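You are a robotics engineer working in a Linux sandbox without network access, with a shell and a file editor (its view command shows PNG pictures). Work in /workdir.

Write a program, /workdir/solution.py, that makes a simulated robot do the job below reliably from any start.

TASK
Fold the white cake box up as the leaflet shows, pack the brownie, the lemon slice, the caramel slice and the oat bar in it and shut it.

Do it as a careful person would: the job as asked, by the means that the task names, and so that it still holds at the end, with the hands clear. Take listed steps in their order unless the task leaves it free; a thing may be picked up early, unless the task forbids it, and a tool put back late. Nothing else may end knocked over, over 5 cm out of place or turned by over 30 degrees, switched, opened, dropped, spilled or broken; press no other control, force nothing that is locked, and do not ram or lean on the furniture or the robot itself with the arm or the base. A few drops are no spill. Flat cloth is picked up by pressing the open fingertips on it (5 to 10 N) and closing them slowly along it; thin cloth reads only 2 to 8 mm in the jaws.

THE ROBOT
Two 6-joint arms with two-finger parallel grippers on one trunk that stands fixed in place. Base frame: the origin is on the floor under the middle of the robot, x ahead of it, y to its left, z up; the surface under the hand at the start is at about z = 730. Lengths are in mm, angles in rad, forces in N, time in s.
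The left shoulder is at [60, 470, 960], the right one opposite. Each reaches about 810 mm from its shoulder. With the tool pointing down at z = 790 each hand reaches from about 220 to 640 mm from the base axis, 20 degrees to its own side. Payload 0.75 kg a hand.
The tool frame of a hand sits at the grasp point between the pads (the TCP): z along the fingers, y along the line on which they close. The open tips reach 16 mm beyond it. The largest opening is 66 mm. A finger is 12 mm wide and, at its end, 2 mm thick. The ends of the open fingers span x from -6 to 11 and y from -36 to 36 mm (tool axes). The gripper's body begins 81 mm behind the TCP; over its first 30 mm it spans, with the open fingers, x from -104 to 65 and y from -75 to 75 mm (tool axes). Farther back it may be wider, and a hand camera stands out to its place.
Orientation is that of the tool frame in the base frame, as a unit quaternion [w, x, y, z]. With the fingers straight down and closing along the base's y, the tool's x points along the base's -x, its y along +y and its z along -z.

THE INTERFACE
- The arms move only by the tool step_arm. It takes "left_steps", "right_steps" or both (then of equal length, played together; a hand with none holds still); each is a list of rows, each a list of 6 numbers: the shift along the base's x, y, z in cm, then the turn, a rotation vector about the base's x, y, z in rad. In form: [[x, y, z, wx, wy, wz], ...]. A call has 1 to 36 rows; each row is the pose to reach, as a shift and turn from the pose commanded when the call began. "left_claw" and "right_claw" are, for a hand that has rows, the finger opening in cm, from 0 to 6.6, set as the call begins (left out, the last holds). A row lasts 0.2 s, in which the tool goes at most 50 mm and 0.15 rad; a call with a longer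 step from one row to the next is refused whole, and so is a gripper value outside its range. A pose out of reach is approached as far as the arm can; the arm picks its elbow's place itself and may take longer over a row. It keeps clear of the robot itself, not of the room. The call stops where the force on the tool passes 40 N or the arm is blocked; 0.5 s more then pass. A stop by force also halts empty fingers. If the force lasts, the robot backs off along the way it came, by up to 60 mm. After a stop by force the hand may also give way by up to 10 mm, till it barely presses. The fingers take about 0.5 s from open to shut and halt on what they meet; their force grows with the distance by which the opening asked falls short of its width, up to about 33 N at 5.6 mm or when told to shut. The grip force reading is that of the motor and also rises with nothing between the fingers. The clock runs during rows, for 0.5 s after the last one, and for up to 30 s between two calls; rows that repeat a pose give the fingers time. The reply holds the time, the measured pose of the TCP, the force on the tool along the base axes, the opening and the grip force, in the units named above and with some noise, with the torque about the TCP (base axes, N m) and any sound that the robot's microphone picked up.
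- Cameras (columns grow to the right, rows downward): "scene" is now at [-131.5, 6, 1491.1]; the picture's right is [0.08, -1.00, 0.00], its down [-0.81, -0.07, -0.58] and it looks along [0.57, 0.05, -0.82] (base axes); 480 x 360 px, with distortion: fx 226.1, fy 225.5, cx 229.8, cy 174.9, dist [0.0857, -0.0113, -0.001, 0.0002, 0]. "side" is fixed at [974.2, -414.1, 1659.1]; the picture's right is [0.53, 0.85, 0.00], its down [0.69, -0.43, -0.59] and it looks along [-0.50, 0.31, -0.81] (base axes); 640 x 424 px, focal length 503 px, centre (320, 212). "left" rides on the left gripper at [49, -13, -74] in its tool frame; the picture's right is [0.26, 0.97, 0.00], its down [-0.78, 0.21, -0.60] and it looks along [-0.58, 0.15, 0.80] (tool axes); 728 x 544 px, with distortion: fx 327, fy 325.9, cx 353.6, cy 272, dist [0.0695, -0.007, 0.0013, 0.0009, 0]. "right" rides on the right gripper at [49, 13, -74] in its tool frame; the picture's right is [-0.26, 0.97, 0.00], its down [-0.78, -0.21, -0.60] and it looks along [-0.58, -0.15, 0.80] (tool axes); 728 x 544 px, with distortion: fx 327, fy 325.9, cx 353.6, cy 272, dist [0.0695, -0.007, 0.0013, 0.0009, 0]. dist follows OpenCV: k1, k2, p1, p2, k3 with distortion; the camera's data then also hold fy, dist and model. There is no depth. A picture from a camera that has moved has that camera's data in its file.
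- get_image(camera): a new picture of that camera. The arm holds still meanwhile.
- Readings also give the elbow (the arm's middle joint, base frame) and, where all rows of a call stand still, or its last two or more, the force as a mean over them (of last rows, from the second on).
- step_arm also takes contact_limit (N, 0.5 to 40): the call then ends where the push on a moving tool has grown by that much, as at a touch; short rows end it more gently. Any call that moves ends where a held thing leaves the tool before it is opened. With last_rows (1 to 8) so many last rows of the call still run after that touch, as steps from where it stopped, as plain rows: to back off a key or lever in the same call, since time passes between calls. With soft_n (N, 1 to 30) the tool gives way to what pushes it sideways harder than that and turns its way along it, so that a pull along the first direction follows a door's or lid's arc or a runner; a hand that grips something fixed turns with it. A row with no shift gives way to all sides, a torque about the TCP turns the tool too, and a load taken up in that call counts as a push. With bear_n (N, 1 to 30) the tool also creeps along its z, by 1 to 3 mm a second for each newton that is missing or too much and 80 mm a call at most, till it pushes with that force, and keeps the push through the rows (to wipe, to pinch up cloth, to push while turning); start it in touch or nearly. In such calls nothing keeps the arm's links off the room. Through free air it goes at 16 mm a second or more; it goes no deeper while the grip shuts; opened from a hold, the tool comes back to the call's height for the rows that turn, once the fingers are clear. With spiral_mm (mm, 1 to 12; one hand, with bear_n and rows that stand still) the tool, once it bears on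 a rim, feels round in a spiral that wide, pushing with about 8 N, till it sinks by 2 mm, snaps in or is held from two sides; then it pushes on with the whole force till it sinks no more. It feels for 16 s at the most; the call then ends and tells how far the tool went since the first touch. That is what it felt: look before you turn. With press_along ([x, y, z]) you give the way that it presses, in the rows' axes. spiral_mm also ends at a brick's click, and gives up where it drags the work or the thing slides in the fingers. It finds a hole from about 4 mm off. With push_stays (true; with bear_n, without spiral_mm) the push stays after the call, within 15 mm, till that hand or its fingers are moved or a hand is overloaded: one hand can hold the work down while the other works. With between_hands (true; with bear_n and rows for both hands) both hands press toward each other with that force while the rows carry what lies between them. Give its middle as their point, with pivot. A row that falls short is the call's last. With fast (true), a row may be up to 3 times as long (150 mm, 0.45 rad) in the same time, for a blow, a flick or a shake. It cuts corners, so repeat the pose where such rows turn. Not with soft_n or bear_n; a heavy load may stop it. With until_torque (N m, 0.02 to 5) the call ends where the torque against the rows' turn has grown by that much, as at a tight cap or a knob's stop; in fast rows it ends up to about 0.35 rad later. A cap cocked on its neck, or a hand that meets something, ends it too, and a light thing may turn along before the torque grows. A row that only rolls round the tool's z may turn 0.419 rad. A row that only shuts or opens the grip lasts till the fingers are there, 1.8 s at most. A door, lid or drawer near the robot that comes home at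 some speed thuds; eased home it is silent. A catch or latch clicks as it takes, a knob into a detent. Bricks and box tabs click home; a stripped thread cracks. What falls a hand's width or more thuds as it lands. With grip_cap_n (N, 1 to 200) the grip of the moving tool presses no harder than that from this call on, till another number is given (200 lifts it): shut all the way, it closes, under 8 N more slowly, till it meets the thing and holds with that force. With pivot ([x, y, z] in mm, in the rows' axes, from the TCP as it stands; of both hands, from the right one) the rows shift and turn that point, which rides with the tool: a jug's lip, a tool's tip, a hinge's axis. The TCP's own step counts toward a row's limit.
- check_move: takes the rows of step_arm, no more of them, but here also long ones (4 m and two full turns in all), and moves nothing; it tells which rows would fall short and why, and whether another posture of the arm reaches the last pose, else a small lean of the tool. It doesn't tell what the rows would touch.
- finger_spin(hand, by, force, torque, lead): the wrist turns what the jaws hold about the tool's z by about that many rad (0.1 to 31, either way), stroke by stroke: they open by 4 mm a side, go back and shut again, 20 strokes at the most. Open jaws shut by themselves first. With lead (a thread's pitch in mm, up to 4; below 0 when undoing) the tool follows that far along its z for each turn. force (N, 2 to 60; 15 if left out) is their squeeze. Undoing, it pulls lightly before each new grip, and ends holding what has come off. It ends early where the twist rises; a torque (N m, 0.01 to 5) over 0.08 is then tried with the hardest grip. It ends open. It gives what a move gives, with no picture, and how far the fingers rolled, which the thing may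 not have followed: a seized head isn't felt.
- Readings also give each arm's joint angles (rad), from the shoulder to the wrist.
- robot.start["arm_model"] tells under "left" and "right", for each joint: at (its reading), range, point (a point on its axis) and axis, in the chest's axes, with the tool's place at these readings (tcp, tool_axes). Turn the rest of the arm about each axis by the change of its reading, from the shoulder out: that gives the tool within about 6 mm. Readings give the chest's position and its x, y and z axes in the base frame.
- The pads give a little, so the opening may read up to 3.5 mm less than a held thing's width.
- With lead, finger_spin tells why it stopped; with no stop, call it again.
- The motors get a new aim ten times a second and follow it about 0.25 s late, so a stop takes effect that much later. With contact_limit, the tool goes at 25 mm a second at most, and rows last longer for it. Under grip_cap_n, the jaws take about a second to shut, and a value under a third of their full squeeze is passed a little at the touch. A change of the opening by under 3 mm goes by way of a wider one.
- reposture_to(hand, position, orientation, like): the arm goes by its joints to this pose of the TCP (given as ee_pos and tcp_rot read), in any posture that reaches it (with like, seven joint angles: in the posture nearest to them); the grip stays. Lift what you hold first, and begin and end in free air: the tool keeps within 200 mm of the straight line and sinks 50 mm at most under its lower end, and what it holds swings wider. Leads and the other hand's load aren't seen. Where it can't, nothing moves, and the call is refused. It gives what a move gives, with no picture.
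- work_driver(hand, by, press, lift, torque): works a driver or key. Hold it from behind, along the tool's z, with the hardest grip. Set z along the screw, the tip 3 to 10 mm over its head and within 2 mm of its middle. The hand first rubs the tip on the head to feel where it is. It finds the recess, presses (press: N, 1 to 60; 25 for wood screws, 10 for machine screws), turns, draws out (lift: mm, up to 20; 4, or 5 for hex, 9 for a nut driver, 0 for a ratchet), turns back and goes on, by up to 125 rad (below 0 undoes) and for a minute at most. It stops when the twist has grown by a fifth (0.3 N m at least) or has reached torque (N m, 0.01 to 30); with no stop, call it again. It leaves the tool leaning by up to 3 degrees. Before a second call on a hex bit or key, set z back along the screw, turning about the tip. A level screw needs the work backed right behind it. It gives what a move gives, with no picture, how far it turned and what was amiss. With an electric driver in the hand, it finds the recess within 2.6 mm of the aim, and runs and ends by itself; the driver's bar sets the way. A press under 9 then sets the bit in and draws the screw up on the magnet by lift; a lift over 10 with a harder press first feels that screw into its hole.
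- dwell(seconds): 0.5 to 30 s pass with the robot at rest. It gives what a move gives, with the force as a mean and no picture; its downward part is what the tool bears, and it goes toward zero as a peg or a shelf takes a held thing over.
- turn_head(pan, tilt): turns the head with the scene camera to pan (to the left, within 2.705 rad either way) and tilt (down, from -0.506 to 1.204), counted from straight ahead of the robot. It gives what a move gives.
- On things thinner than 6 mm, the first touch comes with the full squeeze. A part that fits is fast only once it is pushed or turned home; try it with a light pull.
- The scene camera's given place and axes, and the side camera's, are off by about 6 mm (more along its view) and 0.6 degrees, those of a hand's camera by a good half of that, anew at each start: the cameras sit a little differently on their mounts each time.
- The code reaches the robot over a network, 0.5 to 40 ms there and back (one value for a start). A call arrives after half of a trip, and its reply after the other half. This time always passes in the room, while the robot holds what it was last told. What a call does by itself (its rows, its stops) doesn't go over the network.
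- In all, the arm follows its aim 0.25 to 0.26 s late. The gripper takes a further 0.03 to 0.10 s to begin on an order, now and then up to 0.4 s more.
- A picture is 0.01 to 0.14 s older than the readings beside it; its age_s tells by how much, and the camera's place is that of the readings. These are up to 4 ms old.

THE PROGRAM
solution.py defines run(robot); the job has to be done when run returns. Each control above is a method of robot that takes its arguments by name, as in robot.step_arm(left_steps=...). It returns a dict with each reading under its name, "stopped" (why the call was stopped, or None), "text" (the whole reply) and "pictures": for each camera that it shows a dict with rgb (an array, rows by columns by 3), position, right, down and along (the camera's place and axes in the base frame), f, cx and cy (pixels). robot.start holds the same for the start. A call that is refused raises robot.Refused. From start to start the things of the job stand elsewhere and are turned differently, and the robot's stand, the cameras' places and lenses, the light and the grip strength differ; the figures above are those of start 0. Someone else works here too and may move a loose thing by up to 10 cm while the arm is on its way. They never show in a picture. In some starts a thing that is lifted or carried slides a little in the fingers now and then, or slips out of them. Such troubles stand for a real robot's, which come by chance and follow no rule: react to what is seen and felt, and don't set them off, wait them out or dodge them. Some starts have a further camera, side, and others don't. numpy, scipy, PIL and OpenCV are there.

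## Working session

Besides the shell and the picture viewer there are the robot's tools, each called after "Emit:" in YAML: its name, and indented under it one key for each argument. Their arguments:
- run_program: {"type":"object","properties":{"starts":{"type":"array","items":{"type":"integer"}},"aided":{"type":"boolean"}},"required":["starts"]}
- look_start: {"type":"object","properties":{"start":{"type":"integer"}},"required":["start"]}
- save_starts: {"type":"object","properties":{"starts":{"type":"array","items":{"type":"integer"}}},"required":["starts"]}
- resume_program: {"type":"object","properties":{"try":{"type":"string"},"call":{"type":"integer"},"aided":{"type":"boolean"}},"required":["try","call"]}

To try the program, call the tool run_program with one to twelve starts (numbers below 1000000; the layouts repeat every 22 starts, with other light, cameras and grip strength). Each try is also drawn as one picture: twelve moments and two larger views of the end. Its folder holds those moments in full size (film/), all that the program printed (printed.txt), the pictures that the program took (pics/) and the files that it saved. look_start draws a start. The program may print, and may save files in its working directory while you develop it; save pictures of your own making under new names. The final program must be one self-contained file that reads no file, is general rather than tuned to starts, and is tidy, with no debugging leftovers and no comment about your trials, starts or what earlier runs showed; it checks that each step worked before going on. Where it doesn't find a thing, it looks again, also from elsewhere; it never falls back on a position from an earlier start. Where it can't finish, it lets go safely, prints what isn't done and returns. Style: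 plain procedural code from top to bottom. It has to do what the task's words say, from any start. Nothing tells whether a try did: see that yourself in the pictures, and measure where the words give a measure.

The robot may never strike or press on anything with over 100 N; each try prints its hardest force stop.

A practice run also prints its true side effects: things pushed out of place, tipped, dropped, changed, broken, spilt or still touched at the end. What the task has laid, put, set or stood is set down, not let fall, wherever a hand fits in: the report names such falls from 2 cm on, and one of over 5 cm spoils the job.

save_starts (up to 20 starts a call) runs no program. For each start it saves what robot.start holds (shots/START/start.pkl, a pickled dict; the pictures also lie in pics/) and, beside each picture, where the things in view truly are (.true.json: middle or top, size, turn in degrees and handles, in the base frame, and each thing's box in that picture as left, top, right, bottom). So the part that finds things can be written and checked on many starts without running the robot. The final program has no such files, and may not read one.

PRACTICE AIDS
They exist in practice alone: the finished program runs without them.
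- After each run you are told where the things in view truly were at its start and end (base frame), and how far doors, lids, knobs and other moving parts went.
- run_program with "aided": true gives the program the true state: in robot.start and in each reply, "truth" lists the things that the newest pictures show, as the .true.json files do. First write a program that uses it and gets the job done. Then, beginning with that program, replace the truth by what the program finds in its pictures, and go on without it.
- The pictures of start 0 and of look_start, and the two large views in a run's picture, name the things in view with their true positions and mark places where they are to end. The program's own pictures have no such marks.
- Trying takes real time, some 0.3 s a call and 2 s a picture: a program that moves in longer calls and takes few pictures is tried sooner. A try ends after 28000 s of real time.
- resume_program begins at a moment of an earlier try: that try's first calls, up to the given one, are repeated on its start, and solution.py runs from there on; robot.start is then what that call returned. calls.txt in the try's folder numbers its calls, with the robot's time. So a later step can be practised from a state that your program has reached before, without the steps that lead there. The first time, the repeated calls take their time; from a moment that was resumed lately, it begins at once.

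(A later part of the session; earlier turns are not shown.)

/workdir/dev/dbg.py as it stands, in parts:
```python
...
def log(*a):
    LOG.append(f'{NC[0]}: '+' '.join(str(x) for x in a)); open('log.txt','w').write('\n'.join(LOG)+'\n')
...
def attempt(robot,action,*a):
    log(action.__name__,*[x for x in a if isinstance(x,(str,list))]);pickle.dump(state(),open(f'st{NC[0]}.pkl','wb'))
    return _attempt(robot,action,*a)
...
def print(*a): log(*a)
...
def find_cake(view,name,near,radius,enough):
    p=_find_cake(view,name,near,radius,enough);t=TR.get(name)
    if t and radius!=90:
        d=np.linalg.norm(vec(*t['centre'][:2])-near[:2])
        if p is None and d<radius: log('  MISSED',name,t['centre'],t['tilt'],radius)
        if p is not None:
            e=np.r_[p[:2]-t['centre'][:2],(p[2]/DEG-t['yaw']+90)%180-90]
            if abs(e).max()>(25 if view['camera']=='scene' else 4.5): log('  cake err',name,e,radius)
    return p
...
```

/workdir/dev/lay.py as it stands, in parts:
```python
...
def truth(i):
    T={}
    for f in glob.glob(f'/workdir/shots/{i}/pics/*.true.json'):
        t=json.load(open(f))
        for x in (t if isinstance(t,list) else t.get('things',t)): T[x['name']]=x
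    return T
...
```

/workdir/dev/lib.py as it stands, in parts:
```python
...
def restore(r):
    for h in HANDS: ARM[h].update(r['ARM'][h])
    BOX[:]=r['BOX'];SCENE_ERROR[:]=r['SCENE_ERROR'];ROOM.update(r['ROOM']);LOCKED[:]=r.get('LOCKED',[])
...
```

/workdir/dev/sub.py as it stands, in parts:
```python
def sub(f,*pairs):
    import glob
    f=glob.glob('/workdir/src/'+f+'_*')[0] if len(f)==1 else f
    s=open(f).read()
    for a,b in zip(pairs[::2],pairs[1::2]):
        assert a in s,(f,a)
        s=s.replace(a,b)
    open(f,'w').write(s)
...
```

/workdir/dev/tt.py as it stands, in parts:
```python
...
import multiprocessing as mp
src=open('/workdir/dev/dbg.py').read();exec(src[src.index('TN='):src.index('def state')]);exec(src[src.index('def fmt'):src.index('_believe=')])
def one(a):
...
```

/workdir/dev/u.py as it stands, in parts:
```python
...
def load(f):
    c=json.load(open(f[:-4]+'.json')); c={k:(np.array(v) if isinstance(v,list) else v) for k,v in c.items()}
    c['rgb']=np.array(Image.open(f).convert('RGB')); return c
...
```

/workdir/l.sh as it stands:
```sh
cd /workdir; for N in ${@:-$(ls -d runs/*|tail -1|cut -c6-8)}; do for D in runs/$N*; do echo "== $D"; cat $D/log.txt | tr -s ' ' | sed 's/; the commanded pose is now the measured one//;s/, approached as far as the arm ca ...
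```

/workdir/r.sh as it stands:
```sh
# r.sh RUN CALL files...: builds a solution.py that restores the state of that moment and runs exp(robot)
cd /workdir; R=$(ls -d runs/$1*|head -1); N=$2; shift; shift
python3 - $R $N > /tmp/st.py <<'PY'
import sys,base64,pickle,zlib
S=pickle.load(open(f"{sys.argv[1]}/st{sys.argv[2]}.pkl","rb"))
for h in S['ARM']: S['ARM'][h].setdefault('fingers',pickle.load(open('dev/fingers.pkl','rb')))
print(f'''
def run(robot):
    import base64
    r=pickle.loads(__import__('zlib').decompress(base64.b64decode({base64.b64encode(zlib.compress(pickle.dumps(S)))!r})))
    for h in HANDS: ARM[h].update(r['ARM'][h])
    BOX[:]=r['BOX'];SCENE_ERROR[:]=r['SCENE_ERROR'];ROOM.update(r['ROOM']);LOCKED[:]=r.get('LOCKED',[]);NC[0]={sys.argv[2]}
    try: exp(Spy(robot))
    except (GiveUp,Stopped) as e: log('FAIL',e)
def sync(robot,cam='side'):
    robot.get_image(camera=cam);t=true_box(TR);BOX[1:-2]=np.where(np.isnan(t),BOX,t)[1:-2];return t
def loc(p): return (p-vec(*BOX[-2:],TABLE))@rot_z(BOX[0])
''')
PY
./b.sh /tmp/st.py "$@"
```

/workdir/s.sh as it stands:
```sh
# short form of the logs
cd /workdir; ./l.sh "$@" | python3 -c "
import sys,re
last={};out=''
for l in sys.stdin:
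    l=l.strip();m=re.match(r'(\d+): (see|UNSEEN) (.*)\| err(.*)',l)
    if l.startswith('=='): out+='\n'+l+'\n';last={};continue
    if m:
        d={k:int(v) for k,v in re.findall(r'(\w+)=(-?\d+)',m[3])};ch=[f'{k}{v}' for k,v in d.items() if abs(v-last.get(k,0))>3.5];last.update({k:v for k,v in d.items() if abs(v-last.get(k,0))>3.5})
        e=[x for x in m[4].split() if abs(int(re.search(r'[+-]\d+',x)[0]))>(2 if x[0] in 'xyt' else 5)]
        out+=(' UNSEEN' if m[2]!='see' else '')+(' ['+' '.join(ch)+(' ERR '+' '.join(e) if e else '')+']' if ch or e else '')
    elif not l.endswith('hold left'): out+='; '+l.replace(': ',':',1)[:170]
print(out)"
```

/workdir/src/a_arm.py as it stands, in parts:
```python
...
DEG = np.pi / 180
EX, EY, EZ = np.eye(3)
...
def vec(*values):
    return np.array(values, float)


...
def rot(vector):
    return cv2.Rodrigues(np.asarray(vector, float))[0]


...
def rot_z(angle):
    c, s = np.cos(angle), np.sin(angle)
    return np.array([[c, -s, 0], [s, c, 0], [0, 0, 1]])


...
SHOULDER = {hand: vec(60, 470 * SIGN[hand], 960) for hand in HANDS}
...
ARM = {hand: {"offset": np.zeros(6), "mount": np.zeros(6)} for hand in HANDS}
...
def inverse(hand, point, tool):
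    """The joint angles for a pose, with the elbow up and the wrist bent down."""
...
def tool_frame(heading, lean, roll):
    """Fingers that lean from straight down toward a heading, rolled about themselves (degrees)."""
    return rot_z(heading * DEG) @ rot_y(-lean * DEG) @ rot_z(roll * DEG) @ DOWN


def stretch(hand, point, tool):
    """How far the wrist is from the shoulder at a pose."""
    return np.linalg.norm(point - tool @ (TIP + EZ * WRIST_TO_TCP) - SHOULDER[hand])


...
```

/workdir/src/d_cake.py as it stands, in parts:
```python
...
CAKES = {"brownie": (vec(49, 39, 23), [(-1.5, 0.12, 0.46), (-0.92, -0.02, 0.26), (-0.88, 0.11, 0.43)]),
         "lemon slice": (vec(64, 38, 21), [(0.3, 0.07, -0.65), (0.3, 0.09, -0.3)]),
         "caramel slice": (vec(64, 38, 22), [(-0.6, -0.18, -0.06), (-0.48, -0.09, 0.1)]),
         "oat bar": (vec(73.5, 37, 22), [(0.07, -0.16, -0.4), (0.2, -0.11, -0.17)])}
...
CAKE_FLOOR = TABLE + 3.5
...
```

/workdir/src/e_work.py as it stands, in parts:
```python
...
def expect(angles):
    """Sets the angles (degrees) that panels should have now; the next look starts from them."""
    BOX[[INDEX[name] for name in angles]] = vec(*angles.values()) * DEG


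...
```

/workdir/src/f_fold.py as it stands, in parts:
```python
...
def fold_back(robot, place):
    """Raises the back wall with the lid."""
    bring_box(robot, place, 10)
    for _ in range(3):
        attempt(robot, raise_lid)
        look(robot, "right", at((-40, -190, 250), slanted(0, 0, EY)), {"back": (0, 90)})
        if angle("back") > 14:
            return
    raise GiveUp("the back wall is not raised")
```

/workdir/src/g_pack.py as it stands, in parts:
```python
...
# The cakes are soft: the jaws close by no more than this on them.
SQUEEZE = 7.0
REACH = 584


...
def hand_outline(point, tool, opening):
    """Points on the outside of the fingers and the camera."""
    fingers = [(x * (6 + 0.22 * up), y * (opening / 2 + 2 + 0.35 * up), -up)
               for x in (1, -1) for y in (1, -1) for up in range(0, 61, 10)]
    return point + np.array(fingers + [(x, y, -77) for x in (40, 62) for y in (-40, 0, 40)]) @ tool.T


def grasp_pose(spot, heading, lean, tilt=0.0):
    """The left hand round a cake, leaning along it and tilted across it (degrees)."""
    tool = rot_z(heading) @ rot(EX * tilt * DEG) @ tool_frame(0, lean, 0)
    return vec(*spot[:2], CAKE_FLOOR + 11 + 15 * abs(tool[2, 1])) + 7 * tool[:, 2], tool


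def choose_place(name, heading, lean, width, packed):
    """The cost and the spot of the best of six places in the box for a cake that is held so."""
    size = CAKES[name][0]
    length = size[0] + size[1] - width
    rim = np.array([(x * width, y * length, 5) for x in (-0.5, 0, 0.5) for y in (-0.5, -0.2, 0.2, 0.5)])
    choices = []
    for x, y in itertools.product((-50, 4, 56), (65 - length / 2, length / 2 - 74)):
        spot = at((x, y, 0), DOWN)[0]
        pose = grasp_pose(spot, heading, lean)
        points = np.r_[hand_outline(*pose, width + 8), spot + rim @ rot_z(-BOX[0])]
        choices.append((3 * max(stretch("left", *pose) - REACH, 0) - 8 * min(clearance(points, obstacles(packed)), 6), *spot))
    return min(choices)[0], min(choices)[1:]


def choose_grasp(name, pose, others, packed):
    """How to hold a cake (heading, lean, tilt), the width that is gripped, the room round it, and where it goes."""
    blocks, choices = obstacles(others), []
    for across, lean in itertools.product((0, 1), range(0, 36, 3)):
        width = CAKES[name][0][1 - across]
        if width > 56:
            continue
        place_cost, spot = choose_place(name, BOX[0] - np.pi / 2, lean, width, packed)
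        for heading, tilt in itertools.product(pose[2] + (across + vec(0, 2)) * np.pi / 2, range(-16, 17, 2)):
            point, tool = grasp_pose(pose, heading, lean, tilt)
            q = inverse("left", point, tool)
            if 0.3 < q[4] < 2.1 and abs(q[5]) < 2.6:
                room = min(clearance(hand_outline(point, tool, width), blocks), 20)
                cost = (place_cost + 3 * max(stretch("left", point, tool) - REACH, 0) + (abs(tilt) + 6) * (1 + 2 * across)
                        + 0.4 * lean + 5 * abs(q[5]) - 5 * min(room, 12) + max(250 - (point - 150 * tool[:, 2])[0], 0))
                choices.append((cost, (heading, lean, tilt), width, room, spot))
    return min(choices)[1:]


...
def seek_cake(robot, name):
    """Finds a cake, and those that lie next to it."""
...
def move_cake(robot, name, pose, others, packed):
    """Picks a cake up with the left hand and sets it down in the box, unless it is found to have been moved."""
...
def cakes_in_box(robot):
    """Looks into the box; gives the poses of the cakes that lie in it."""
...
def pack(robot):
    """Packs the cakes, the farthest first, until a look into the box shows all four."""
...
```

```bash
cd /workdir && cat dev/lib.py dev/sub.py dev/x6.py t.sh; cat dev/fake.py; ls dev; ./s.sh 095
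```

```text
import glob,pickle,json,time,sys
for f in sorted(glob.glob('/workdir/src/*.py')): exec(compile(open(f).read(),f,'exec'))
from u import load,sheet
from lay import truth
from PIL import Image
np.set_printoptions(precision=1,suppress=True,linewidth=200)
def overlay(view,box,S=1):
    v=np.clip(view['rgb']*235/np.percentile(view['rgb'],99.5),0,255).astype(np.uint8).copy()
    m=match_edges(view,box,2.,ALL_PANELS)
    for p,o,a,g in zip(m['pixel'],m['off'],m['across'],m['plain']):
        cv2.circle(v,tuple(int(round(z)) for z in p-a*o),S,(0,160,255) if g>.5 and abs(o)<1.5 else (255,0,0),-1)
    return v
def restore(r):
    for h in HANDS: ARM[h].update(r['ARM'][h])
    BOX[:]=r['BOX'];SCENE_ERROR[:]=r['SCENE_ERROR'];ROOM.update(r['ROOM']);LOCKED[:]=r.get('LOCKED',[])
def recs(run):
    R=pickle.load(open(run+'/rec.pkl','rb'));F=[f for f in sorted(glob.glob(run+'/pics/*.png'),key=lambda x:int(x.split('/')[-1].split('_')[0])) if '/000_' not in f]
    for c in('left','right','scene','side'):
        Q=[r for r in R if r['cam']==c]
        for r,f in zip(Q,[f for f in F if f.endswith(c+'.png')][-len(Q):]): r['file']=f
    return R
def vw(r): return view_of(r['cam'],dict(r['pic'],rgb=np.array(Image.open(r['file']).convert('RGB'))))
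def cake_sets():
    for i in range(22):
        s=pickle.load(open(f'shots/{i}/start.pkl','rb'));T=truth(i);SCENE_ERROR[:]=0;BOX[:]=0
        BOX[0]=(T['white cake box']['yaw']+180)*DEG;BOX[-2:]=T['white cake box']['centre'][:2]
        v=view_of('scene',s['pictures']['scene']);yield f's{i}',nudged(v,fit_edges([v], BOX, BOX * 0, 2 * MOUNT_SPREAD, (10, 6, 3, 2), ALL_PANELS)[2][0]),T
    for i in(11,13):
        s=pickle.load(open(f'shots/{i}/start.pkl','rb'));read(s);seat_cameras(s);C=pickle.load(open(f'dev/005_start{i}.pkl','rb'))
        for h in HANDS: ARM[h]['offset'],ARM[h]['mount']=C[h]
        for k,(h,p,R,r,c) in enumerate(pickle.load(open(f'runs/005_start{i}/cal.pkl','rb'))): yield f'c{i}_{k}',view_of(h,c),truth(i)
    R=recs('runs/060_start113');restore(R[-1])
    for r in R: yield f"r{r['n']}",vw(r),r['truth']

def cakebox(im,v,name,pose,col,foot=CAKE_FLOOR):
    s=CAKES[name][0];P=np.array([(1,1),(-1,1),(-1,-1),(1,-1)])*s[:2]/2
    for z in(0,s[2]): cv2.polylines(im,[np.int32(project(v,np.c_[P,[z]*4]@rot_z(-pose[2])+vec(*pose[:2],foot)))],True,col,1)
def bright(v): return np.clip(v['rgb']*235/np.percentile(v['rgb'],99.5),0,255).astype(np.uint8).copy()
def topview(v,t,z,S=4):
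    g=np.dstack(np.meshgrid(np.arange(-45,45,1/S),-np.arange(-40,40,1/S),0))@rot_z(-t['yaw']*DEG)+vec(*t['centre'][:2],z)
    px=np.float32(project(v,g));im=cv2.remap(np.uint8(np.clip(255*(v['rgb']/np.percentile(v['rgb'],99))**.6,0,255)),px[...,0],px[...,1],cv2.INTER_LINEAR)
    a,b=t['size'][:2];cv2.rectangle(im,(int((45-a/2)*S),int((40-b/2)*S)),(int((45+a/2)*S),int((40+b/2)*S)),(0,255,0),1);return im
def sub(f,*pairs):
    import glob
    f=glob.glob('/workdir/src/'+f+'_*')[0] if len(f)==1 else f
    s=open(f).read()
    for a,b in zip(pairs[::2],pairs[1::2]):
        assert a in s,(f,a)
        s=s.replace(a,b)
    open(f,'w').write(s)
def fn(f,name,new):
    """replaces a top-level function"""
    import glob,re
    f=glob.glob('/workdir/src/'+f+'_*')[0]
    s=open(f).read();m=re.search(r'^def '+name+r'\(.*?(?=^\S|\Z)',s[:],re.S|re.M) 
    i=s.index('def '+name+'(');m=re.search(r'\n\n\n|\n*\Z',s[i:]);j=i+m.start()
    open(f,'w').write(s[:i]+new.strip('\n')+s[j:] if new.strip() else s[:i]+s[j:].lstrip('\n'))
def exp(robot):
    TRACE.append('left')
    pose,others=seek_cake(robot,'brownie')
    p0,R0=ARM['left']['command']
    for x in range(720,765,5):
        p,R=grasp_pose((x,280),0,33);t=robot.check_move(left_steps=[np.r_[(p-R@TIP-p0+R0@TIP)/10,rotvec(R@R0.T)].tolist()])['text'];log(x,round(stretch('left',p,R)),t[:110].replace('\n',' '))
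    move_cake(robot,'brownie',pose,others,{})
    log(cakes_in_box(robot))
cd /workdir; OMP_NUM_THREADS=1 OPENBLAS_NUM_THREADS=1 python3 dev/tt.py "$@"
import pickle,os,sys,numpy as np
sys.path.insert(0,'/workdir/dev');from lay import truth
G={};exec(compile(open('/workdir/solution.py').read(),'solution.py','exec'),G);globals().update({k:v for k,v in G.items() if k[0]!='_' and k!='print'})
from scipy.spatial import cKDTree
def blk(*r): return np.stack(np.meshgrid(*[np.linspace(a,b,2+int((b-a)/22)) for a,b in r]),-1).reshape(-1,3)
BODY=np.vstack([blk((-20,20),(-75,75),(-111,-81)),blk((-104,0),(-25,25),(-135,-81)),blk((0,68),(-32,32),(-111,-66)),blk((-35,35),(-35,35),(-230,-111))])
OUT={};LAY=[0]
def note(kind,v):
    f=sys._getframe();n=[]
    while f: n+=[f.f_code.co_name]*(f.f_code.co_filename=='solution.py');f=f.f_back
    n=[x for x in n if x not in('play','move','attempt','f','travel','run')];k=(kind,'<'.join(n[:2]));OUT[k]=max(OUT.get(k,(-1e9,)),(round(float(v),2),LAY[0]))
class Fake:
    class Refused(Exception): pass
    def __init__(s,i): s.start=pickle.load(open(f'/workdir/shots/{i}/start.pkl','rb'));s.c={h:parked(h) for h in HANDS};s.w={h:66 for h in HANDS};s.n=0;s.rows=0
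    def rep(s):
        s.n+=1;r=dict(s.start,stopped=None,text='')
        for h in HANDS:
            p,R=s.c[h];x,y,z,w=Rotation.from_matrix(R).as_quat();r[h+'_ee_pos']=p;r[h+'_tcp_rot']=[w,x,y,z];r[h+'_width']=s.w[h] or 45
        return r
    def chk(s,h):
        p,R=s.c[h];t=p+R@TIP;q=inverse(h,t,R);B=BODY@R.T+p
        if stretch(h,t,R)>572: note(h+' reach',stretch(h,t,R))
        if stretch(h,t,R)<200: note(h+' near',-stretch(h,t,R))
        if q[4]<.2 or q[4]>2.15: note(h+' pitch',abs(q[4]-1.2))
        if abs(q[5])>2.85 or abs(q[3])>2.9: note(h+' roll',abs(q[5]))
        if B[:,2].min()<748: note(h+' low',730-B[:,2].min())
        if B[:,1].min()<-590: note(h+' wall',-B[:,1].min())
    def reposture_to(s,hand,position,orientation,like):
        w,x,y,z=orientation;s.c[hand]=np.array(position),Rotation.from_quat([x,y,z,w]).as_matrix();s.chk(hand);return s.rep()
    def step_arm(s,**k):
        c0=dict(s.c)
        for h in HANDS:
            if h+'_claw' in k: s.w[h]=k[h+'_claw']*10;assert 0<=k[h+'_claw']<=6.6
        for i in range(max(len(k.get(h+'_steps',[])) for h in HANDS)):
            s.rows+=1
            for h in HANDS:
                if h+'_steps' in k: r=k[h+'_steps'][i];p,R=c0[h];s.c[h]=p+np.array(r[:3])*10,rot(r[3:])@R;s.chk(h)
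            a,b=[BODY@s.c[h][1].T+s.c[h][0] for h in HANDS];d=cKDTree(a).query(b)[0].min()
            if d<30: note('gap',-d)
        return s.rep()
    def dwell(s,**k): return s.rep()
os.makedirs('/tmp/fk',exist_ok=True);os.chdir('/tmp/fk')
def seta(**k):
    for n,v in k.items(): BOX[INDEX[n.replace('_',' ')]]=v*DEG
LAST=[''];DONE={}
def attempt(robot,action,*a):
    action(robot,*a);LAST[0]=action.__name__
    if LAST[0]=='move_cake': DONE[a[0]]=vec(*ARM['left']['aim'][0][:2],np.pi/2*(robot.r.w['left']<55))
    return True
def believe(views,guess,moved):
    a=LAST[0];LAST[0]=''
    for n in list(moved)[:1 if a in('prise','sweep') else 9]:
        v={'prise':20,'sweep':62 if n=='flap' else 92,'push_ear':88,'crease_front':{'front':25,'top':1,'inner':46}.get(n),'lock_front':90,'raise_lid':25,'lower_lid':90}.get(a)
        if v: BOX[INDEX[n]]=v*DEG
    if a=='lock_front': SOUNDS.append('click click')
    return True
for i in [int(x) for x in sys.argv[1:]] or [17]:
    T=truth(i);LAY[0]=i;DONE.clear();LOCKED.clear();BOX[:]=0;C={n:vec(*T[n]['centre'][:2],T[n]['yaw']*DEG) for n in CAKES}
    def calibrate(robot):
        BOX[0]=wrap((T['white cake box']['yaw']+180)*DEG);BOX[-2:]=T['white cake box']['centre'][:2];u=unit((C['oat bar']-C['brownie'])[:2]);n=vec(-u[1],u[0])
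        ROOM.update(depth=600,tray=np.mean(list(C.values()),0)[:2]+np.array([a*150*u+b*62*n for a in(1,-1) for b in(1,-1)]))
    G.update(attempt=attempt,believe=believe,calibrate=calibrate,take=lambda r,c:r.rep(),find_box=lambda *a:None,find_cake=lambda v,n,*a:None if n in DONE else C[n],cakes_in_box=lambda r:(cakes_in_box(r),dict(DONE))[1])
    f=Fake(i);G['run'](f);print(i,'dry',f.n,f.rows,G['LOG'][-1])
for k,v in OUT.items(): print(*k,*v)
005_start11.pkl
005_start13.pkl
a_old.py
c1.py
col.py
dbg.py
e1.py
e10.py
e11.py
e12.py
e2.py
e3.py
e4.py
e5.py
e6.py
e7.py
e8.py
e9.py
em.py
fake.py
fg.py
fg2.py
fingers.pkl
fits.pkl
flat.py
g_old.py
geo.py
k3.py
kin.py
kp.py
kp2.py
lay.py
lib.py
m.py
m_works.py
mean.npy
pre.py
rect.py
rect2.py
sub.py
t1.py
t2.py
t3.py
t4.py
t5.py
t6.py
t7.py
tr.py
tr2.py
tr3.py
tt.py
u.py
v.py
x.py
x1.py
x2.py
x3.py
x4.py
x5.py
x6.py

== runs/095_start220
; 49:drag_blank [th-6 x420 y-147 ERR y-3]; 55:drag_blank [x410] [ ERR y-3]; 65:prise near wall [Sn18 y-151 ERR y-3]; 74:sweep right near wall [th-2 Sn88 Efn-13 Ebn-13 ERR y-3]; 82:prise far wall [Sf6]; 91:prise far wall [Sf22 x406]; 100:sweep right far wall [th-6 I4 Sf87 Eff-13 Ebf-13 x401]; 107:carry_box [th-1]; 114:push_ear near right [Ebn92 x406 ERR y-3]; 126:push_ear near left [Efn88 ERR y-3]; 138:carry_box [th4 x352]; 145:push_ear far right [Ebf86]; 157:push_ear far left [Eff88 y-156]; 170:prise inner [I14 y-163]; 179:crease_front [F23 T11 I38 ERR T+9 I-10 y-3]; 193:carry_box [x362 y-138 ERR I-8]; 200:lock_front; 209:STOP stopped in row 5 (left hand): the held thing left the tool; 214:heard: click, click [F89 T80 I99 ERR T-13 I+12 y-4]; 237:carry_box [th0 x404 y-55 ERR T-13 I+12] [ ERR T-13 I+12]; 248:prise near wing [Wn19 ERR T-12 I+12]; 257:sweep right near wing [Wn96 ERR T-12 I+12 y-3] [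 ERR T-12 I+12]; 265:prise far wing [Wf14 ERR T-12 I+12]; 274:prise far wing [Wf28 ERR T-12 I+12]; 283:sweep right far wing [Wf100 ERR T-12 I+12] [Fl32 ERR T-12 I+12 Fl+32]; 291:sweep right flap [ ERR T-12 I+12 Fl+32]; 297:sweep right flap [ ERR T-12 I+12 Fl+32]; 303:sweep right flap [ ERR T-12 I+12 Fl+32]; 309:sweep right flap [ ERR T-12 I+12 Fl+32]; 315:sweep right flap [ ERR T-12 I+12 Fl+32]; 321:sweep right flap [ ERR T-12 I+12 Fl+33]; 327:sweep right flap [ ERR T-12 I+12 Fl+32]; 333:sweep right flap [ ERR T-12 I+12 Fl+32]; 339:sweep right flap [ ERR T-12 I+12 Fl+32]; 345:sweep right flap [ ERR T-12 I+11 Fl+32]; 351:sweep right flap [ ERR T-12 I+11 Fl+32]; 357:sweep right flap; 371:Not finished: the flap is not folded up
== runs/095_start222
; 48:drag_blank; 51:STOP stopped in row 15 (right hand): the force on the tool passed its limit at 40 N (the readings are from after the stop); the commanded pose is now the m UNSEEN [x405 y-150 ERR th+5 x+118] [th-5 x293 y-143 ERR x+6 y+5]; 74:drag_blank [th2 x401 y-157 ERR x+6 y+5] [ ERR x+6 y+3]; 84:prise near wall [Sn9 ERR x+7 y+3]; 93:prise near wall [I4 Sn25 ERR x+7 y+4]; 102:sweep right near wall [Sn87 Efn-11 Ebn-12 y-161 ERR x+7 y+3] [ ERR x+6 y+5]; 110:prise far wall [ ERR x+6 y+5]; 119:prise far wall [Sf11 ERR I+6 x+5 y+4]; 128:prise far wall [Sf28 ERR I+6 x+6 y+4]; 137:sweep right far wall [th-2 Sf86 Eff-11 Ebf-10 x393 ERR I+7 x+5 y+5]; 144:carry_box [x400 y-146 ERR I+6 x+6 y+6]; 151:push_ear near right [Ebn89 x404 ERR x+6 y+5]; 163:push_ear near left [Efn89 ERR x+5 y+5]; 175:carry_box [th4 x352 ERR x+5 y+5]; 182:push_ear far right [Ebf87 ERR x+5 y+5]; 194:push_ear far left [Eff90 ERR x+6 y+5]; 207:prise inner [F-4 Sf91 x356 ERR x+5 y+6]; 217:prise inner [I18 y-156 ERR I+6 x+6 y+6]; 226:crease_front [F24 I45 ERR x+7 y+6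]; 240:carry_box [x365 y-138 ERR x+6 y+5]; 247:lock_front; 261:heard: click, click [F92 T80 I99 ERR T-7 I+7 x+7 y+6]; 269:carry_box [th0 x403 y-56 ERR T-7 I+7 x+4 y+6] [Ebn83 Wn7 ERR T-7 Wn+7 x+5 y+4]; 280:prise near wing [Wn20 ERR T-7 I+7 Ebn-6 x+6 y+5]; 289:sweep right near wing [Wn92 x407 ERR T-7 I+7 Ebn-6 x+5 y+5] [L4 ERR T-7 I+7 x+6 y+7]; 297:prise far wing [Wf6 ERR T-7 I+7 x+6 y+7]; 306:prise far wing [Wf22 ERR T-7 I+7 x+6 y+7]; 315:sweep right far wing [Ebf83 Wf101 ERR T-7 I+7 x+5 y+4] [ ERR T-7 I+7 x+5 y+7]; 323:prise flap [B-4 Fl19 ERR T-7 I+7 x+3 y+6]; 332:sweep right flap [Fl62 ERR T-7 I+6 x+3 y+6]; 338:carry_box UNSEEN [x380 y-45 ERR x+4 y-5] [Ebn87 y-35 ERR T-7 I+6 x+4 y+5]; 356:raise_lid [B24 L0 Wf90 ERR T-7 I+7 x+4 y+7] [Ebf87 y-31 ERR T-7 I+7 x+4 y+7]; 375:cake err oat bar [-2.3 6.4 1.2] 110; 375:move_cake oat bar; 377:cake err oat bar [2.7 8.4 1.4] 14; 379:cake err oat bar [2.4 7.7 1.4] 5 [x376 ERR T-7 I+7 x+3 y+7]; 388:cake err oat bar [5.5 4.1 1.2] 100; 390:cake err caramel slice [0. 5.8 1.1] 110; 390:move_cake caramel slice; 392:cake err caramel slice [0. 7.1 1.7] 14; 394:cake err caramel slice [0.7 6.4 0.5] 5 [ ERR T-7 I+6 x+3 y+8]; 403:cake err caramel slice [4.3 7.1 0.4] 100; 403:cake err oat bar [5. 6.5 0.4] 100; 405:cake err lemon slice [-1. 5.7 1.1] 110; 405:move_cake lemon slice; 407:cake err lemon slice [-0.3 6. 1.7] 14; 409:cake err lemon slice [-0.3 5.3 1.1] 5 [ ERR T-7 I+6 x+4 y+8]; 418:cake err lemon slice [3.3 6.7 1. ] 100; 418:cake err caramel slice [ 4.6 7. -1. ] 100; 420:cake err brownie [-3.7 7.3 2.4] 110; 420:move_cake brownie; 422:cake err brownie [-1. 7. 5.] 14; 424:cake err brownie [-0.7 7. 5. ] 5 [ ERR T-7 I+6 x+4 y+7]; 433:cake err brownie [0. 8.1 3.7] 100; 433:cake err lemon slice [3.3 6.4 1.2] 100; 433:cake err caramel slice [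 5. 6.7 -0.2] 100; 433:lower_lid [B93 L84 Fl108 Sn95 ERR T-7 I+6 L-8 Fl+20 Sn+6 x+4 y+5]; 459:The box is folded, packed and shut.
== runs/095_start223
; 50:drag_blank [x405 y-147 ERR y-3]; 60:prise near wall [Sn18]; 69:sweep right near wall [Sn87 Efn-11 Ebn-11 ERR x+3]; 77:prise far wall [Sf18 ERR y-3]; 86:sweep right far wall [th-6 Sf87 Eff-13 Ebf-11 x398]; 93:carry_box [th0 ERR y-3]; 100:push_ear near right [Ebn90 x407 ERR y-3]; 112:push_ear near left [Efn89]; 124:carry_box [x354 y-151]; 131:push_ear far right [Eff-9 Ebf88]; 143:push_ear far left [Eff86]; 156:prise inner [th4 I13 x358 y-161 ERR y-3]; 165:crease_front [F24 I46]; 179:carry_box [x365 y-137]; 186:lock_front; 199:heard: click, click [F92 T80 I99 Eff90 ERR T-9 I+8 y-3]; 210:carry_box [th0 x405 y-57 ERR T-9 I+8 x+3] [ ERR T-9 I+8 x+3]; 221:prise near wing [Wn19 ERR T-9 I+8 x+4]; 230:sweep right near wing [Wn96 ERR T-8 I+8 x+3] [ ERR T-8 I+8 x+4]; 238:prise far wing [Wf18 ERR T-8 I+8 x+3]; 247:sweep right far wing [Wf102 ERR T-8 I+8 x+3 y-3] [ ERR T-8 I+8 x+4 y-4]; 255:prise flap [L4 Fl20 ERR T-8 I+8 x+4 y-4]; 264:sweep right flap UNSEEN [ ERR T-8 I+8 Fl-40 x+3 y-4] [L0 Fl60 x400 y-47 ERR T-8 I+8 y-3]; 281:carry_box [x381 ERR T-8 I+8 x+3]; 288:raise_lid [B13 L4 Sf91 Wf109 ERR T-9 I+8 y-4]; 301:raise_lid [B29 Wn90 ERR T-9 I+8 x+3 y-4]; 314:cake err brownie [ -5.4 -6.3 -89.6] 190 UNSEEN [ ERR T-9 I+8 x+6 y-9] [L-1 Wf91 y-39 ERR T-9 I+8] [x377 ERR T-9 I+8]; 331:cake err brownie [ -5.1 -3. -89.8] 110; 331:move_cake brownie; 335:cake err brownie [ 1.6 -4.7 2.4] 5; 339:STOP stopped in row 5 (left hand): the held thing left the tool [Ebn86 ERR T-9 I+8]; 351:move_cake brownie; 353:cake err brownie [ 0. -9.6 -2.6] 14; 355:cake err brownie [ 1.7 -10.2 -1.2] 5; 358:STOP stopped in row 6 (left hand): the held thing left the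 tool [ ERR T-9 I+8]; 373:cake err brownie [ 0.5 5.4 -87.6] 100; 375:cake err lemon slice [ 4.6 -6.1 -0.1] 110; 375:move_cake lemon slice; 377:cake err lemon slice [ 4.9 -5.4 -0.1] 14; 379:cake err lemon slice [ 5.2 -5.7 -0.1] 5 [ ERR T-9 I+8]; 388:cake err brownie [ 0.3 5.4 -87.8] 100; 390:cake err caramel slice [ 4.8 -4.6 0.5] 110; 390:move_cake caramel slice; 392:cake err caramel slice [ 5.5 -4.6 0.3] 14; 394:cake err caramel slice [ 5.5 -4. -0.1] 5 [ ERR T-9 I+8]; 403:cake err brownie [ 0.3 5.2 -88.4] 100; 405:move_cake oat bar; 407:cake err oat bar [ 5.4 -2.7 -2. ] 14; 409:cake err oat bar [ 4.7 -3. -3.4] 5 [ ERR T-9 I+8]; 418:cake err brownie [ 0.1 5.5 -88.2] 100; 418:lower_lid [B92 L84 Fl114 Sn94 Ebn90 ERR T-8 I+8 L-8 Fl+26 x+3 y-3]; 444:The box is folded, packed and shut.
```

```bash
cd /workdir && cat dev/lay.py; nproc; ./l.sh 098; ls runs/098_start223 runs/098_start223/pics | head -50
```

```text
import json,glob,pickle
def truth(i):
    T={}
    for f in glob.glob(f'/workdir/shots/{i}/pics/*.true.json'):
        t=json.load(open(f))
        for x in (t if isinstance(t,list) else t.get('things',t)): T[x['name']]=x
    return T
if __name__=='__main__':
  for i in range(22):
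    T=truth(i);s=pickle.load(open(f'shots/{i}/start.pkl','rb'))
    L=T.get('cake box leaflet');t=T['small steel tray']
    print(i,T['white cake box']['foot_top_z'][0],'leaf',L and (L['centre'][:2],L['yaw']),'tray',t['centre'][:2],t['yaw'],[round(v) for v in s['left_ee_pos']],[round(v) for v in s['right_ee_pos']])
    if L: LL=L
  print(LL)
2
== runs/098_start223
332: l [568.7 321.8 129.5] w65.5 g0.1 F[-10.6 2.6 0.4]
333: cake err brownie [ 2.9 -5.3 -0.4] 110
334: every row is in reach
334: 720 583 every row is in reach
335: every row is in reach
335: 725 587 every row is in reach
336: every row is in reach
336: 730 592 every row is in reach
337: left hand would fall short: row 1 (row 1: joint 2 at its end (1 is at the shoulder); short by 6.0 mm and 0.017 rad; no clear posture reaches the last pose from here; it does with the tool turned by [0
337: 735 597 left hand would fall short: row 1 (row 1: joint 2 at its end (1 is at the shoulder); short by 6.0 mm and 0.017
338: left hand would fall short: row 1 (row 1: joint 2 at its end (1 is at the shoulder); short by 13.0 mm and 0.035 rad; no clear posture reaches the last pose from here; it does with the tool turned by [
338: 740 602 left hand would fall short: row 1 (row 1: joint 2 at its end (1 is at the shoulder); short by 13.0 mm and 0.03
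339: left hand would fall short: row 1 (row 1: joint 2 at its end (1 is at the shoulder); short by 22.0 mm and 0.07 rad; no clear posture reaches the last pose from here; it does with the tool turned by [0
339: 745 606 left hand would fall short: row 1 (row 1: joint 2 at its end (1 is at the shoulder); short by 22.0 mm and 0.07
340: left hand would fall short: row 1 (row 1: joint 2 at its end (1 is at the shoulder); short by 30.0 mm and 0.087 rad; no clear posture reaches the last pose from here; it does with the tool turned by [
340: 750 611 left hand would fall short: row 1 (row 1: joint 2 at its end (1 is at the shoulder); short by 30.0 mm and 0.08
341: left hand would fall short: row 1 (row 1: joint 2 at its end (1 is at the shoulder); short by 39.0 mm and 0.105 rad; no clear posture reaches the last pose from here; it does with the tool turned by [
341: 755 616 left hand would fall short: row 1 (row 1: joint 2 at its end (1 is at the shoulder); short by 39.0 mm and 0.10
342: left hand would fall short: row 1 (row 1: joint 2 at its end (1 is at the shoulder); short by 47.0 mm and 0.122 rad; no clear posture reaches the last pose from here)
342: 760 621 left hand would fall short: row 1 (row 1: joint 2 at its end (1 is at the shoulder); short by 47.0 mm and 0.12
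342: grasp 358.59999999999997 (33, 0) 49.0 14.9 [ 4. -54.5 0. ]
343: l [685.3 278.3 70.4] w65.5 g0.1 F[ 1.8 -0.1 3.3]
344: cake err brownie [ 2.9 -6.6 0.4] 14
344: grasp 359.4 (33, 0) 49.0 14.9 [ 4. -54.5 0. ]
345: l [714. 272.6 41.9] w65.5 g0.1 F[-14.4 3.9 2.8]
346: cake err brownie [ 3.2 -6.3 -0.4] 5
347: left hand out of reach: row 7 (row 7: joint 2 at its end (1 is at the shoulder); short by 6.0 mm and 0.0 rad)
347: l [732.5 272.4 13.3] w65.5 g0.1 F[-16.3 5.7 2.5]
347: FAIL out of reach
runs/098_start223:
calls.txt
film
film.png
log.txt
pics
printed.txt
rec.pkl
solution.py

runs/098_start223/pics:
383_left.json
383_left.png
385_left.json
385_left.png
396_left.json
396_left.png
398_left.json
398_left.png
```

```bash
cd /workdir && cat > /tmp/a.py <<'E'
import sys;sys.path.insert(0,'dev')
from lib import *
s=pickle.load(open('shots/3/start.pkl','rb'))
for j in s['arm_model']['left']['joints'] if 'joints' in s['arm_model']['left'] else s['arm_model']['left'].items(): print(j)
S=pickle.load(open('runs/095_start223/st331.pkl','rb'));restore(S)
np.set_printoptions(precision=3)
print(ARM['left']['offset'])
for x in (720,730,735):
    p,R=grasp_pose((x,280),0,33);print(x,inverse('left',p,R),stretch('left',p,R))
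for lean in (20,25,30,33,36,40,45):
    p,R=grasp_pose((735,272),0,lean);print(lean,inverse('left',p,R),stretch('left',p,R),hand_outline(p,R,49)[:,2][-6:].min()-730)
for i in range(22):
    T=truth(i);print(i,[(n[:3],T[n]['centre'][:2],round(T[n]['yaw']),round(np.linalg.norm(T[n]['centre'][:2]-SHOULDER['left'][:2]))) for n in CAKES])
E
python3 /tmp/a.py
```

```text
('at', [0.43389, 0.08412, 0.0, 1.616, 0.00017, 1.46398, 0.43249])
('range', [[-3.05433, 3.05433], [-1.81514, 1.22173], [0.0, 0.0], [0.03491, 3.10669], [-3.05433, 3.05433], [-1.8326, 2.19911], [-3.05433, 3.05433]])
('point', [[60.0, 470.0, -48.0], [60.0, 470.0, 0.0], [60.0, 470.0, 0.0], [136.7, 434.5, 293.9], [316.7, 351.1, 268.1], [406.6, 309.4, 255.2], [404.5, 310.4, 150.5]])
('axis', [[0.0, 0.0, -1.0], [0.4204, 0.9074, 0.0], [0.0, 0.0, 0.0], [0.4204, 0.9074, 0.0], [-0.8998, 0.4168, 0.129], [0.4203, 0.9074, -0.0002], [0.0206, -0.0093, 0.9997]])
('slides', [False, False, False, False, False, False, False])
('tcp', [402.6, 311.3, 55.5])
('tool_axes', [[-0.9998, 0.0004, 0.0198], [0.0006, 1.0, 0.0093], [-0.0198, 0.0093, -0.9998]])
[-0.011 -0.002  0.002  0.005 -0.034 -0.001]
720 [-0.333  1.165  0.751  0.282  0.695 -0.501] 582.6876091290121
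730 [-0.327  1.228  0.623  0.258  0.757 -0.467] 592.1278175458042
735 [-0.325  1.268  0.541  0.246  0.796 -0.449] 596.8547591760441
20 [-0.315  1.403  0.196  0.113  1.212 -0.337] 638.9862223851459 59.07323456882216
25 [-0.324  1.414  0.196  0.15   1.12  -0.361] 623.0976460139649 51.73921286464213
30 [-0.332  1.428  0.196  0.192  1.026 -0.391] 608.0255626476057 44.121778264910745
33 [-0.337  1.294  0.487  0.248  0.826 -0.456] 599.4494170078854 39.43931958524797
36 [-0.342  1.232  0.636  0.312  0.698 -0.523] 591.2719756795939 34.68850396411301
40 [-0.349  1.182  0.77   0.425  0.563 -0.637] 581.0573833013151 28.270279217763118
45 [-0.358  1.144  0.892  0.637  0.429 -0.851] 569.5260524974731 20.156854249492312
0 [('bro', [427.0, 280.0], -99, 413), ('lem', [499.0, 271.0], -104, 482), ('car', [569.0, 258.0], -106, 551), ('oat', [638.0, 237.0], -100, 623)]
1 [('bro', [588.0, 304.0], 105, 553), ('lem', [519.0, 283.0], 100, 496), ('car', [448.0, 266.0], 98, 438), ('oat', [377.0, 258.0], 104, 381)]
2 [('bro', [284.0, 217.0], -106, 338), ('lem', [354.0, 201.0], -111, 398), ('car', [423.0, 180.0], -113, 465), ('oat', [489.0, 151.0], -107, 535)]
3 [('bro', [730.0, 280.0], 89, 696), ('lem', [657.0, 278.0], 84, 627), ('car', [585.0, 281.0], 82, 558), ('oat', [514.0, 293.0], 88, 487)]
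4 [('bro', [649.0, 217.0], 89, 641), ('lem', [577.0, 215.0], 84, 576), ('car', [505.0, 218.0], 82, 511), ('oat', [433.0, 231.0], 88, 443)]
5 [('bro', [521.0, 229.0], 60, 520), ('lem', [457.0, 262.0], 55, 448), ('car', [395.0, 299.0], 53, 376), ('oat', [338.0, 344.0], 59, 305)]
6 [('bro', [424.0, 247.0], -77, 427), ('lem', [494.0, 266.0], -82, 480), ('car', [564.0, 280.0], -84, 539), ('oat', [636.0, 285.0], -78, 605)]
7 [('bro', [562.0, 240.0], 106, 552), ('lem', [494.0, 217.0], 101, 502), ('car', [424.0, 198.0], 99, 454), ('oat', [352.0, 189.0], 105, 405)]
8 [('bro', [534.0, 229.0], 98, 532), ('lem', [463.0, 215.0], 93, 477), ('car', [391.0, 206.0], 91, 423), ('oat', [319.0, 206.0], 97, 370)]
9 [('bro', [322.0, 229.0], -72, 356), ('lem', [389.0, 255.0], -77, 393), ('car', [458.0, 275.0], -79, 443), ('oat', [529.0, 288.0], -73, 503)]
10 [('bro', [299.0, 357.0], -163, 264), ('lem', [323.0, 289.0], -168, 319), ('car', [342.0, 219.0], -170, 378), ('oat', [353.0, 148.0], -164, 435)]
11 [('bro', [530.0, 255.0], 85, 517), ('lem', [457.0, 259.0], 80, 450), ('car', [386.0, 267.0], 78, 384), ('oat', [316.0, 285.0], 84, 316)]
12 [('bro', [475.0, 212.0], 73, 489), ('lem', [405.0, 230.0], 68, 420), ('car', [337.0, 254.0], 66, 351), ('oat', [272.0, 285.0], 72, 281)]
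13 [('bro', [276.0, 260.0], -93, 301), ('lem', [348.0, 259.0], -98, 357), ('car', [420.0, 253.0], -100, 420), ('oat', [491.0, 239.0], -94, 489)]
14 [('bro', [503.0, 244.0], 107, 497), ('lem', [435.0, 220.0], 102, 451), ('car', [366.0, 200.0], 100, 408), ('oat', [294.0, 190.0], 106, 365)]
15 [('bro', [269.0, 283.0], -95, 280), ('lem', [341.0, 281.0], -100, 339), ('car', [413.0, 273.0], -102, 404), ('oat', [483.0, 257.0], -96, 474)]
16 [('bro', [683.0, 221.0], 96, 671), ('lem', [611.0, 210.0], 91, 609), ('car', [540.0, 204.0], 89, 549), ('oat', [467.0, 206.0], 95, 485)]
17 [('bro', [571.0, 222.0], 120, 568), ('lem', [510.0, 183.0], 115, 534), ('car', [447.0, 148.0], 113, 503), ('oat', [380.0, 122.0], 119, 473)]
18 [('bro', [382.0, 136.0], -92, 464), ('lem', [454.0, 137.0], -97, 516), ('car', [526.0, 133.0], -99, 575), ('oat', [597.0, 120.0], -93, 641)]
19 [('bro', [345.0, 219.0], -89, 380), ('lem', [418.0, 222.0], -94, 436), ('car', [490.0, 221.0], -96, 497), ('oat', [561.0, 211.0], -90, 564)]
20 [('bro', [426.0, 234.0], -83, 435), ('lem', [497.0, 246.0], -88, 491), ('car', [569.0, 253.0], -90, 553), ('oat', [641.0, 250.0], -84, 621)]
21 [('bro', [419.0, 217.0], -69, 439), ('lem', [486.0, 246.0], -74, 481), ('car', [554.0, 270.0], -76, 533), ('oat', [624.0, 285.0], -70, 594)]
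```

```bash
cd /workdir && cat > /tmp/e.py <<'E'
import sys;sys.path.insert(0,'dev')
from sub import *
sub('g','''SQUEEZE = 7.0
REACH = 584
''','''SQUEEZE = 7.0
''',
'''    """The left hand round a cake, leaning along it and tilted across it (degrees)."""
    tool = rot_z(heading) @ rot(EX * tilt * DEG) @ tool_frame(0, lean, 0)
    return vec(*spot[:2], CAKE_FLOOR + 11 + 15 * abs(tool[2, 1])) + 7 * tool[:, 2], tool
''','''    """The left hand round a cake, leaning along it and tilted across it (degrees).

    A hand that leans far takes the cake short of its middle.
    """
    tool = rot_z(heading) @ rot(EX * tilt * DEG) @ tool_frame(0, lean, 0)
    short = rot_z(heading) @ EX * np.interp(lean, (27, 36), (0, 6))
    return vec(*spot[:2], CAKE_FLOOR + 11 + 15 * abs(tool[2, 1])) + 7 * tool[:, 2] - short, tool


def reach_cost(point, tool):
    """A cost that rises as the left elbow straightens and as the shoulder nears its stop."""
    shoulder = inverse("left", point, tool)[1] - ARM["left"]["offset"][1]
    return 3 * max(stretch("left", point, tool) - 584, 0) + (100 * max(shoulder - 1.15, 0)) ** 2
''',
'''(3 * max(stretch("left", *pose) - REACH, 0) - 8''','''(reach_cost(*pose) - 8''',
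'''place_cost + 3 * max(stretch("left", point, tool) - REACH, 0) +''','''place_cost + reach_cost(point, tool) +''',
'range(0, 36, 3)','range(0, 40, 3)')
sub('f','''        attempt(robot, raise_lid)
''','''        attempt(robot, raise_lid)
        expect({"near wing": 90, "far wing": 90})
''')
sub('dev/dbg.py','''if abs(e).max()>(25 if view['camera']=='scene' else 4.5): log''','''if abs(e[:2]).max()>(25 if view['camera']=='scene' else 9) or abs(e[2])>7 and view['camera']!='scene': log''')
sub('s.sh','''(2 if x[0] in 'xyt' else 5)''','''(7 if x[0] in 'xy' else 2 if x[0]=='t' else 14 if x[0] in 'TI' else 7)''')
E
python3 /tmp/e.py; cat > dev/x6.py <<'E'
def exp(robot):
    TRACE.append('left')
    pose,others=seek_cake(robot,'brownie')
    move_cake(robot,'brownie',pose,others,{})
    log(cakes_in_box(robot))
    TRACE.clear()
    pack(robot)
E
./r.sh 095_start223 331 dev/x6.py
```

```text
(no output)
```

Emit:
resume_program:
  try: "095_start223"
  call: 331
  aided: true

```text
start 223: the program ran to its end; ended at 1074 s after 68 calls; force stops 0; side effects: none; picture: runs/099_start223/film.png
truly, at the start (base frame, mm): white cake box middle [353.0, -83.0, 731.0], turned 158.0 degrees; brownie middle [730.0, 280.0, 746.0], turned 89.0 degrees; white cake box inside top [353.0, -84.0, 733.0], turned 158.0 degrees; lemon slice middle [657.0, 278.0, 744.0], turned 84.0 degrees; caramel slice middle [585.0, 281.0, 745.0], turned 82.0 degrees; oat bar middle [514.0, 293.0, 745.0], turned 88.0 degrees; white cake box front wall middle [394.0, 22.0, 731.0], turned to -0.0 degrees (shut 90.0, open 0.0); white cake box wall top middle [405.0, 49.0, 731.0], turned to -0.0 degrees (shut 90.0, open 0.0); white cake box inner wall middle [415.0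, 75.0, 731.0], turned to -0.0 degrees (shut 90.0, open 0.0); white cake box right front ear middle [276.0, 68.0, 731.0], turned to -0.0 degrees (shut 90.0, open 0.0); white cake box right side middle [235.0, -36.0, 731.0], turned to 0.0 degrees (shut 90.0, open 0.0); white cake box left front ear middle [513.0, -25.0, 731.0], turned to -0.0 degrees (shut 90.0, open 0.0); chimney biscuit middle [468.0, 478.0, 766.0], turned -90.0 degrees; white cake box left side middle [471.0, -130.0, 731.0], turned to 0.0 degrees (shut 90.0, open 0.0); white cake box back wall middle [312.0, -187.0, 731.0], turned to -0.0 degrees (shut 90.0, open 0.0); forked tree biscuit middle [516.0, 478.0, 776.0], turned -90.0 degrees
truly, at the end (base frame, mm): white cake box middle [376.0, -37.0, 731.0], turned -180.0 degrees; brownie middle [384.0, -93.0, 745.0], turned -2.0 degrees; white cake box inside top [376.0, -39.0, 733.0], turned -180.0 degrees; lemon slice middle [321.0, -1.0, 743.0], turned 90.0 degrees; caramel slice middle [376.0, -2.0, 744.0], turned 91.0 degrees; oat bar middle [325.0, -74.0, 744.0], turned 91.0 degrees; white cake box wall top middle [375.0, 47.0, 783.0], turned to 88.6 degrees (shut 90.0, open 0.0); white cake box inner wall middle [375.0, 43.0, 758.0], turned to 90.6 degrees (shut 90.0, open 0.0); white cake box front wall middle [375.0, 50.0, 757.0], turned to 89.4 degrees (shut 90.0, open 0.0); white cake box right side middle [274.0, -38.0, 757.0], turned to 89.2 degrees (shut 90.0, open 0.0); white cake box lid flap middle [378.0, -307.0, 862.0], turned to 59.2 degrees (shut 90.0, open 0.0); white cake box left side middle [478.0, -36.0, 757.0], turned to 89.2 degrees (shut 90.0, open 0.0); white cake box right back ear middle [303.0, -121.0, 757.0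], turned to 89.5 degrees (shut 90.0, open 0.0); white cake box left back ear middle [450.0, -121.0, 757.0], turned to 87.8 degrees (shut 90.0, open 0.0); white cake box back wall middle [377.0, -145.0, 745.0], turned to 32.0 degrees (shut 90.0, open 0.0); white cake box lid middle [378.0, -237.0, 800.0], turned to -1.5 degrees (shut 90.0, open 0.0)
truly, parts that move: white cake box front wall turns from 90 (shut) to 0 (open) degrees: -0 at the start, -0 to 89.4 on the way, 89.4 at the end; white cake box wall top turns from 90 (shut) to 0 (open) degrees: -0 at the start, -0 to 88.7 on the way, 88.6 at the end; white cake box inner wall turns from 90 (shut) to 0 (open) degrees: -0 at the start, -0 to 90.6 on the way, 90.6 at the end; white cake box right front ear turns from 90 (shut) to 0 (open) degrees: -0 at the start, -0 to -0 on the way, -0 at the end; white cake box right side turns from 90 (shut) to 0 (open) degrees: 0 at the start, 0 to 89.2 on the way, 89.2 at the end; white cake box left front ear turns from 90 (shut) to 0 (open) degrees: -0 at the start, -0 to -0 on the way, -0 at the end; white cake box left side turns from 90 (shut) to 0 (open) degrees: 0 at the start, 0 to 89.2 on the way, 89.2 at the end; white cake box back wall turns from 90 (shut) to 0 (open) degrees: -0 at the start, -0 to 32 on the way, 32 at the end
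```

```bash
cd /workdir && ./l.sh
```

```text
== runs/099_start223
332: l [568.7 321.8 129.5] w65.5 g0.1 F[-10.6 2.6 0.4]
333: grasp 358.59999999999997 (36, -2) 49.0 10.7 [ 4. -54.5 0. ]
334: l [677.1 280.5 67.9] w65.5 g0.1 F[ 2.7 -0.4 3.4]
335: grasp 360.0 (36, -2) 49.0 10.7 [ 4. -54.5 0. ]
336: l [706.7 274.4 42.2] w65.5 g0.1 F[-8.7 2.5 3.4]
338: l [730.1 271.5 9.6] w65.5 g0.1 F[-15.1 5.3 2.7]
339: l [732.1 272.9 10.1] w53.3 g0.0 F[-5.9 1.5 2.2]
340: l [731.6 273.3 9.9] w45.7 g4.5 F[ 8.3 -3.3 -1.7]
341: l [730.6 273.9 39.8] w45.0 g3.2 F[15. -6.2 -5.3]
342: l [380.9 -91.2 67.8] w45.0 g3.4 F[-6.5 9.4 1.2]
343: l [380.1 -91.5 9.1] w45.1 g3.1 F[-6.1 8.3 4.1]
344: l [380.5 -89.9 7.5] w56.8 g0.1 F[ 1.7 -1. -2.2]
345: l [380.6 -90.6 89.7] w56.8 g0.1 F[-0.6 0.5 -3.7]
346: l [357. -2.4 129.7] w65.8 g0.1 F[ 6. -9.3 -1.2]
347: see th=-0 F=90 T=80 I=99 B=32 L=-2 Fl=58 Sn=90 Efn=90 Ebn=86 Wn=92 Sf=88 Eff=90 Ebf=87 Wf=89 x=376 y=-37 | err T-9 I+8 Ebn-4
347: {'brownie': array([380.4, -93.1, 0.1])}
351: see th=-0 F=90 T=80 I=99 B=32 L=-2 Fl=58 Sn=90 Efn=90 Ebn=86 Wn=91 Sf=88 Eff=90 Ebf=87 Wf=90 x=377 y=-37 | err T-9 I+8 Ebn-3
353: move_cake lemon slice
367: see th=-0 F=90 T=80 I=99 B=32 L=-2 Fl=57 Sn=90 Efn=90 Ebn=86 Wn=91 Sf=88 Eff=90 Ebf=87 Wf=89 x=377 y=-37 | err T-9 I+8 Ebn-3
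369: move_cake caramel slice
383: see th=-0 F=90 T=80 I=99 B=32 L=-2 Fl=57 Sn=90 Efn=90 Ebn=86 Wn=92 Sf=88 Eff=90 Ebf=87 Wf=89 x=377 y=-37 | err T-9 I+8 Ebn-3
385: move_cake oat bar
399: see th=-0 F=90 T=80 I=99 B=32 L=-2 Fl=57 Sn=90 Efn=90 Ebn=86 Wn=92 Sf=88 Eff=90 Ebf=87 Wf=89 x=377 y=-37 | err T-9 I+8 Ebn-3
```

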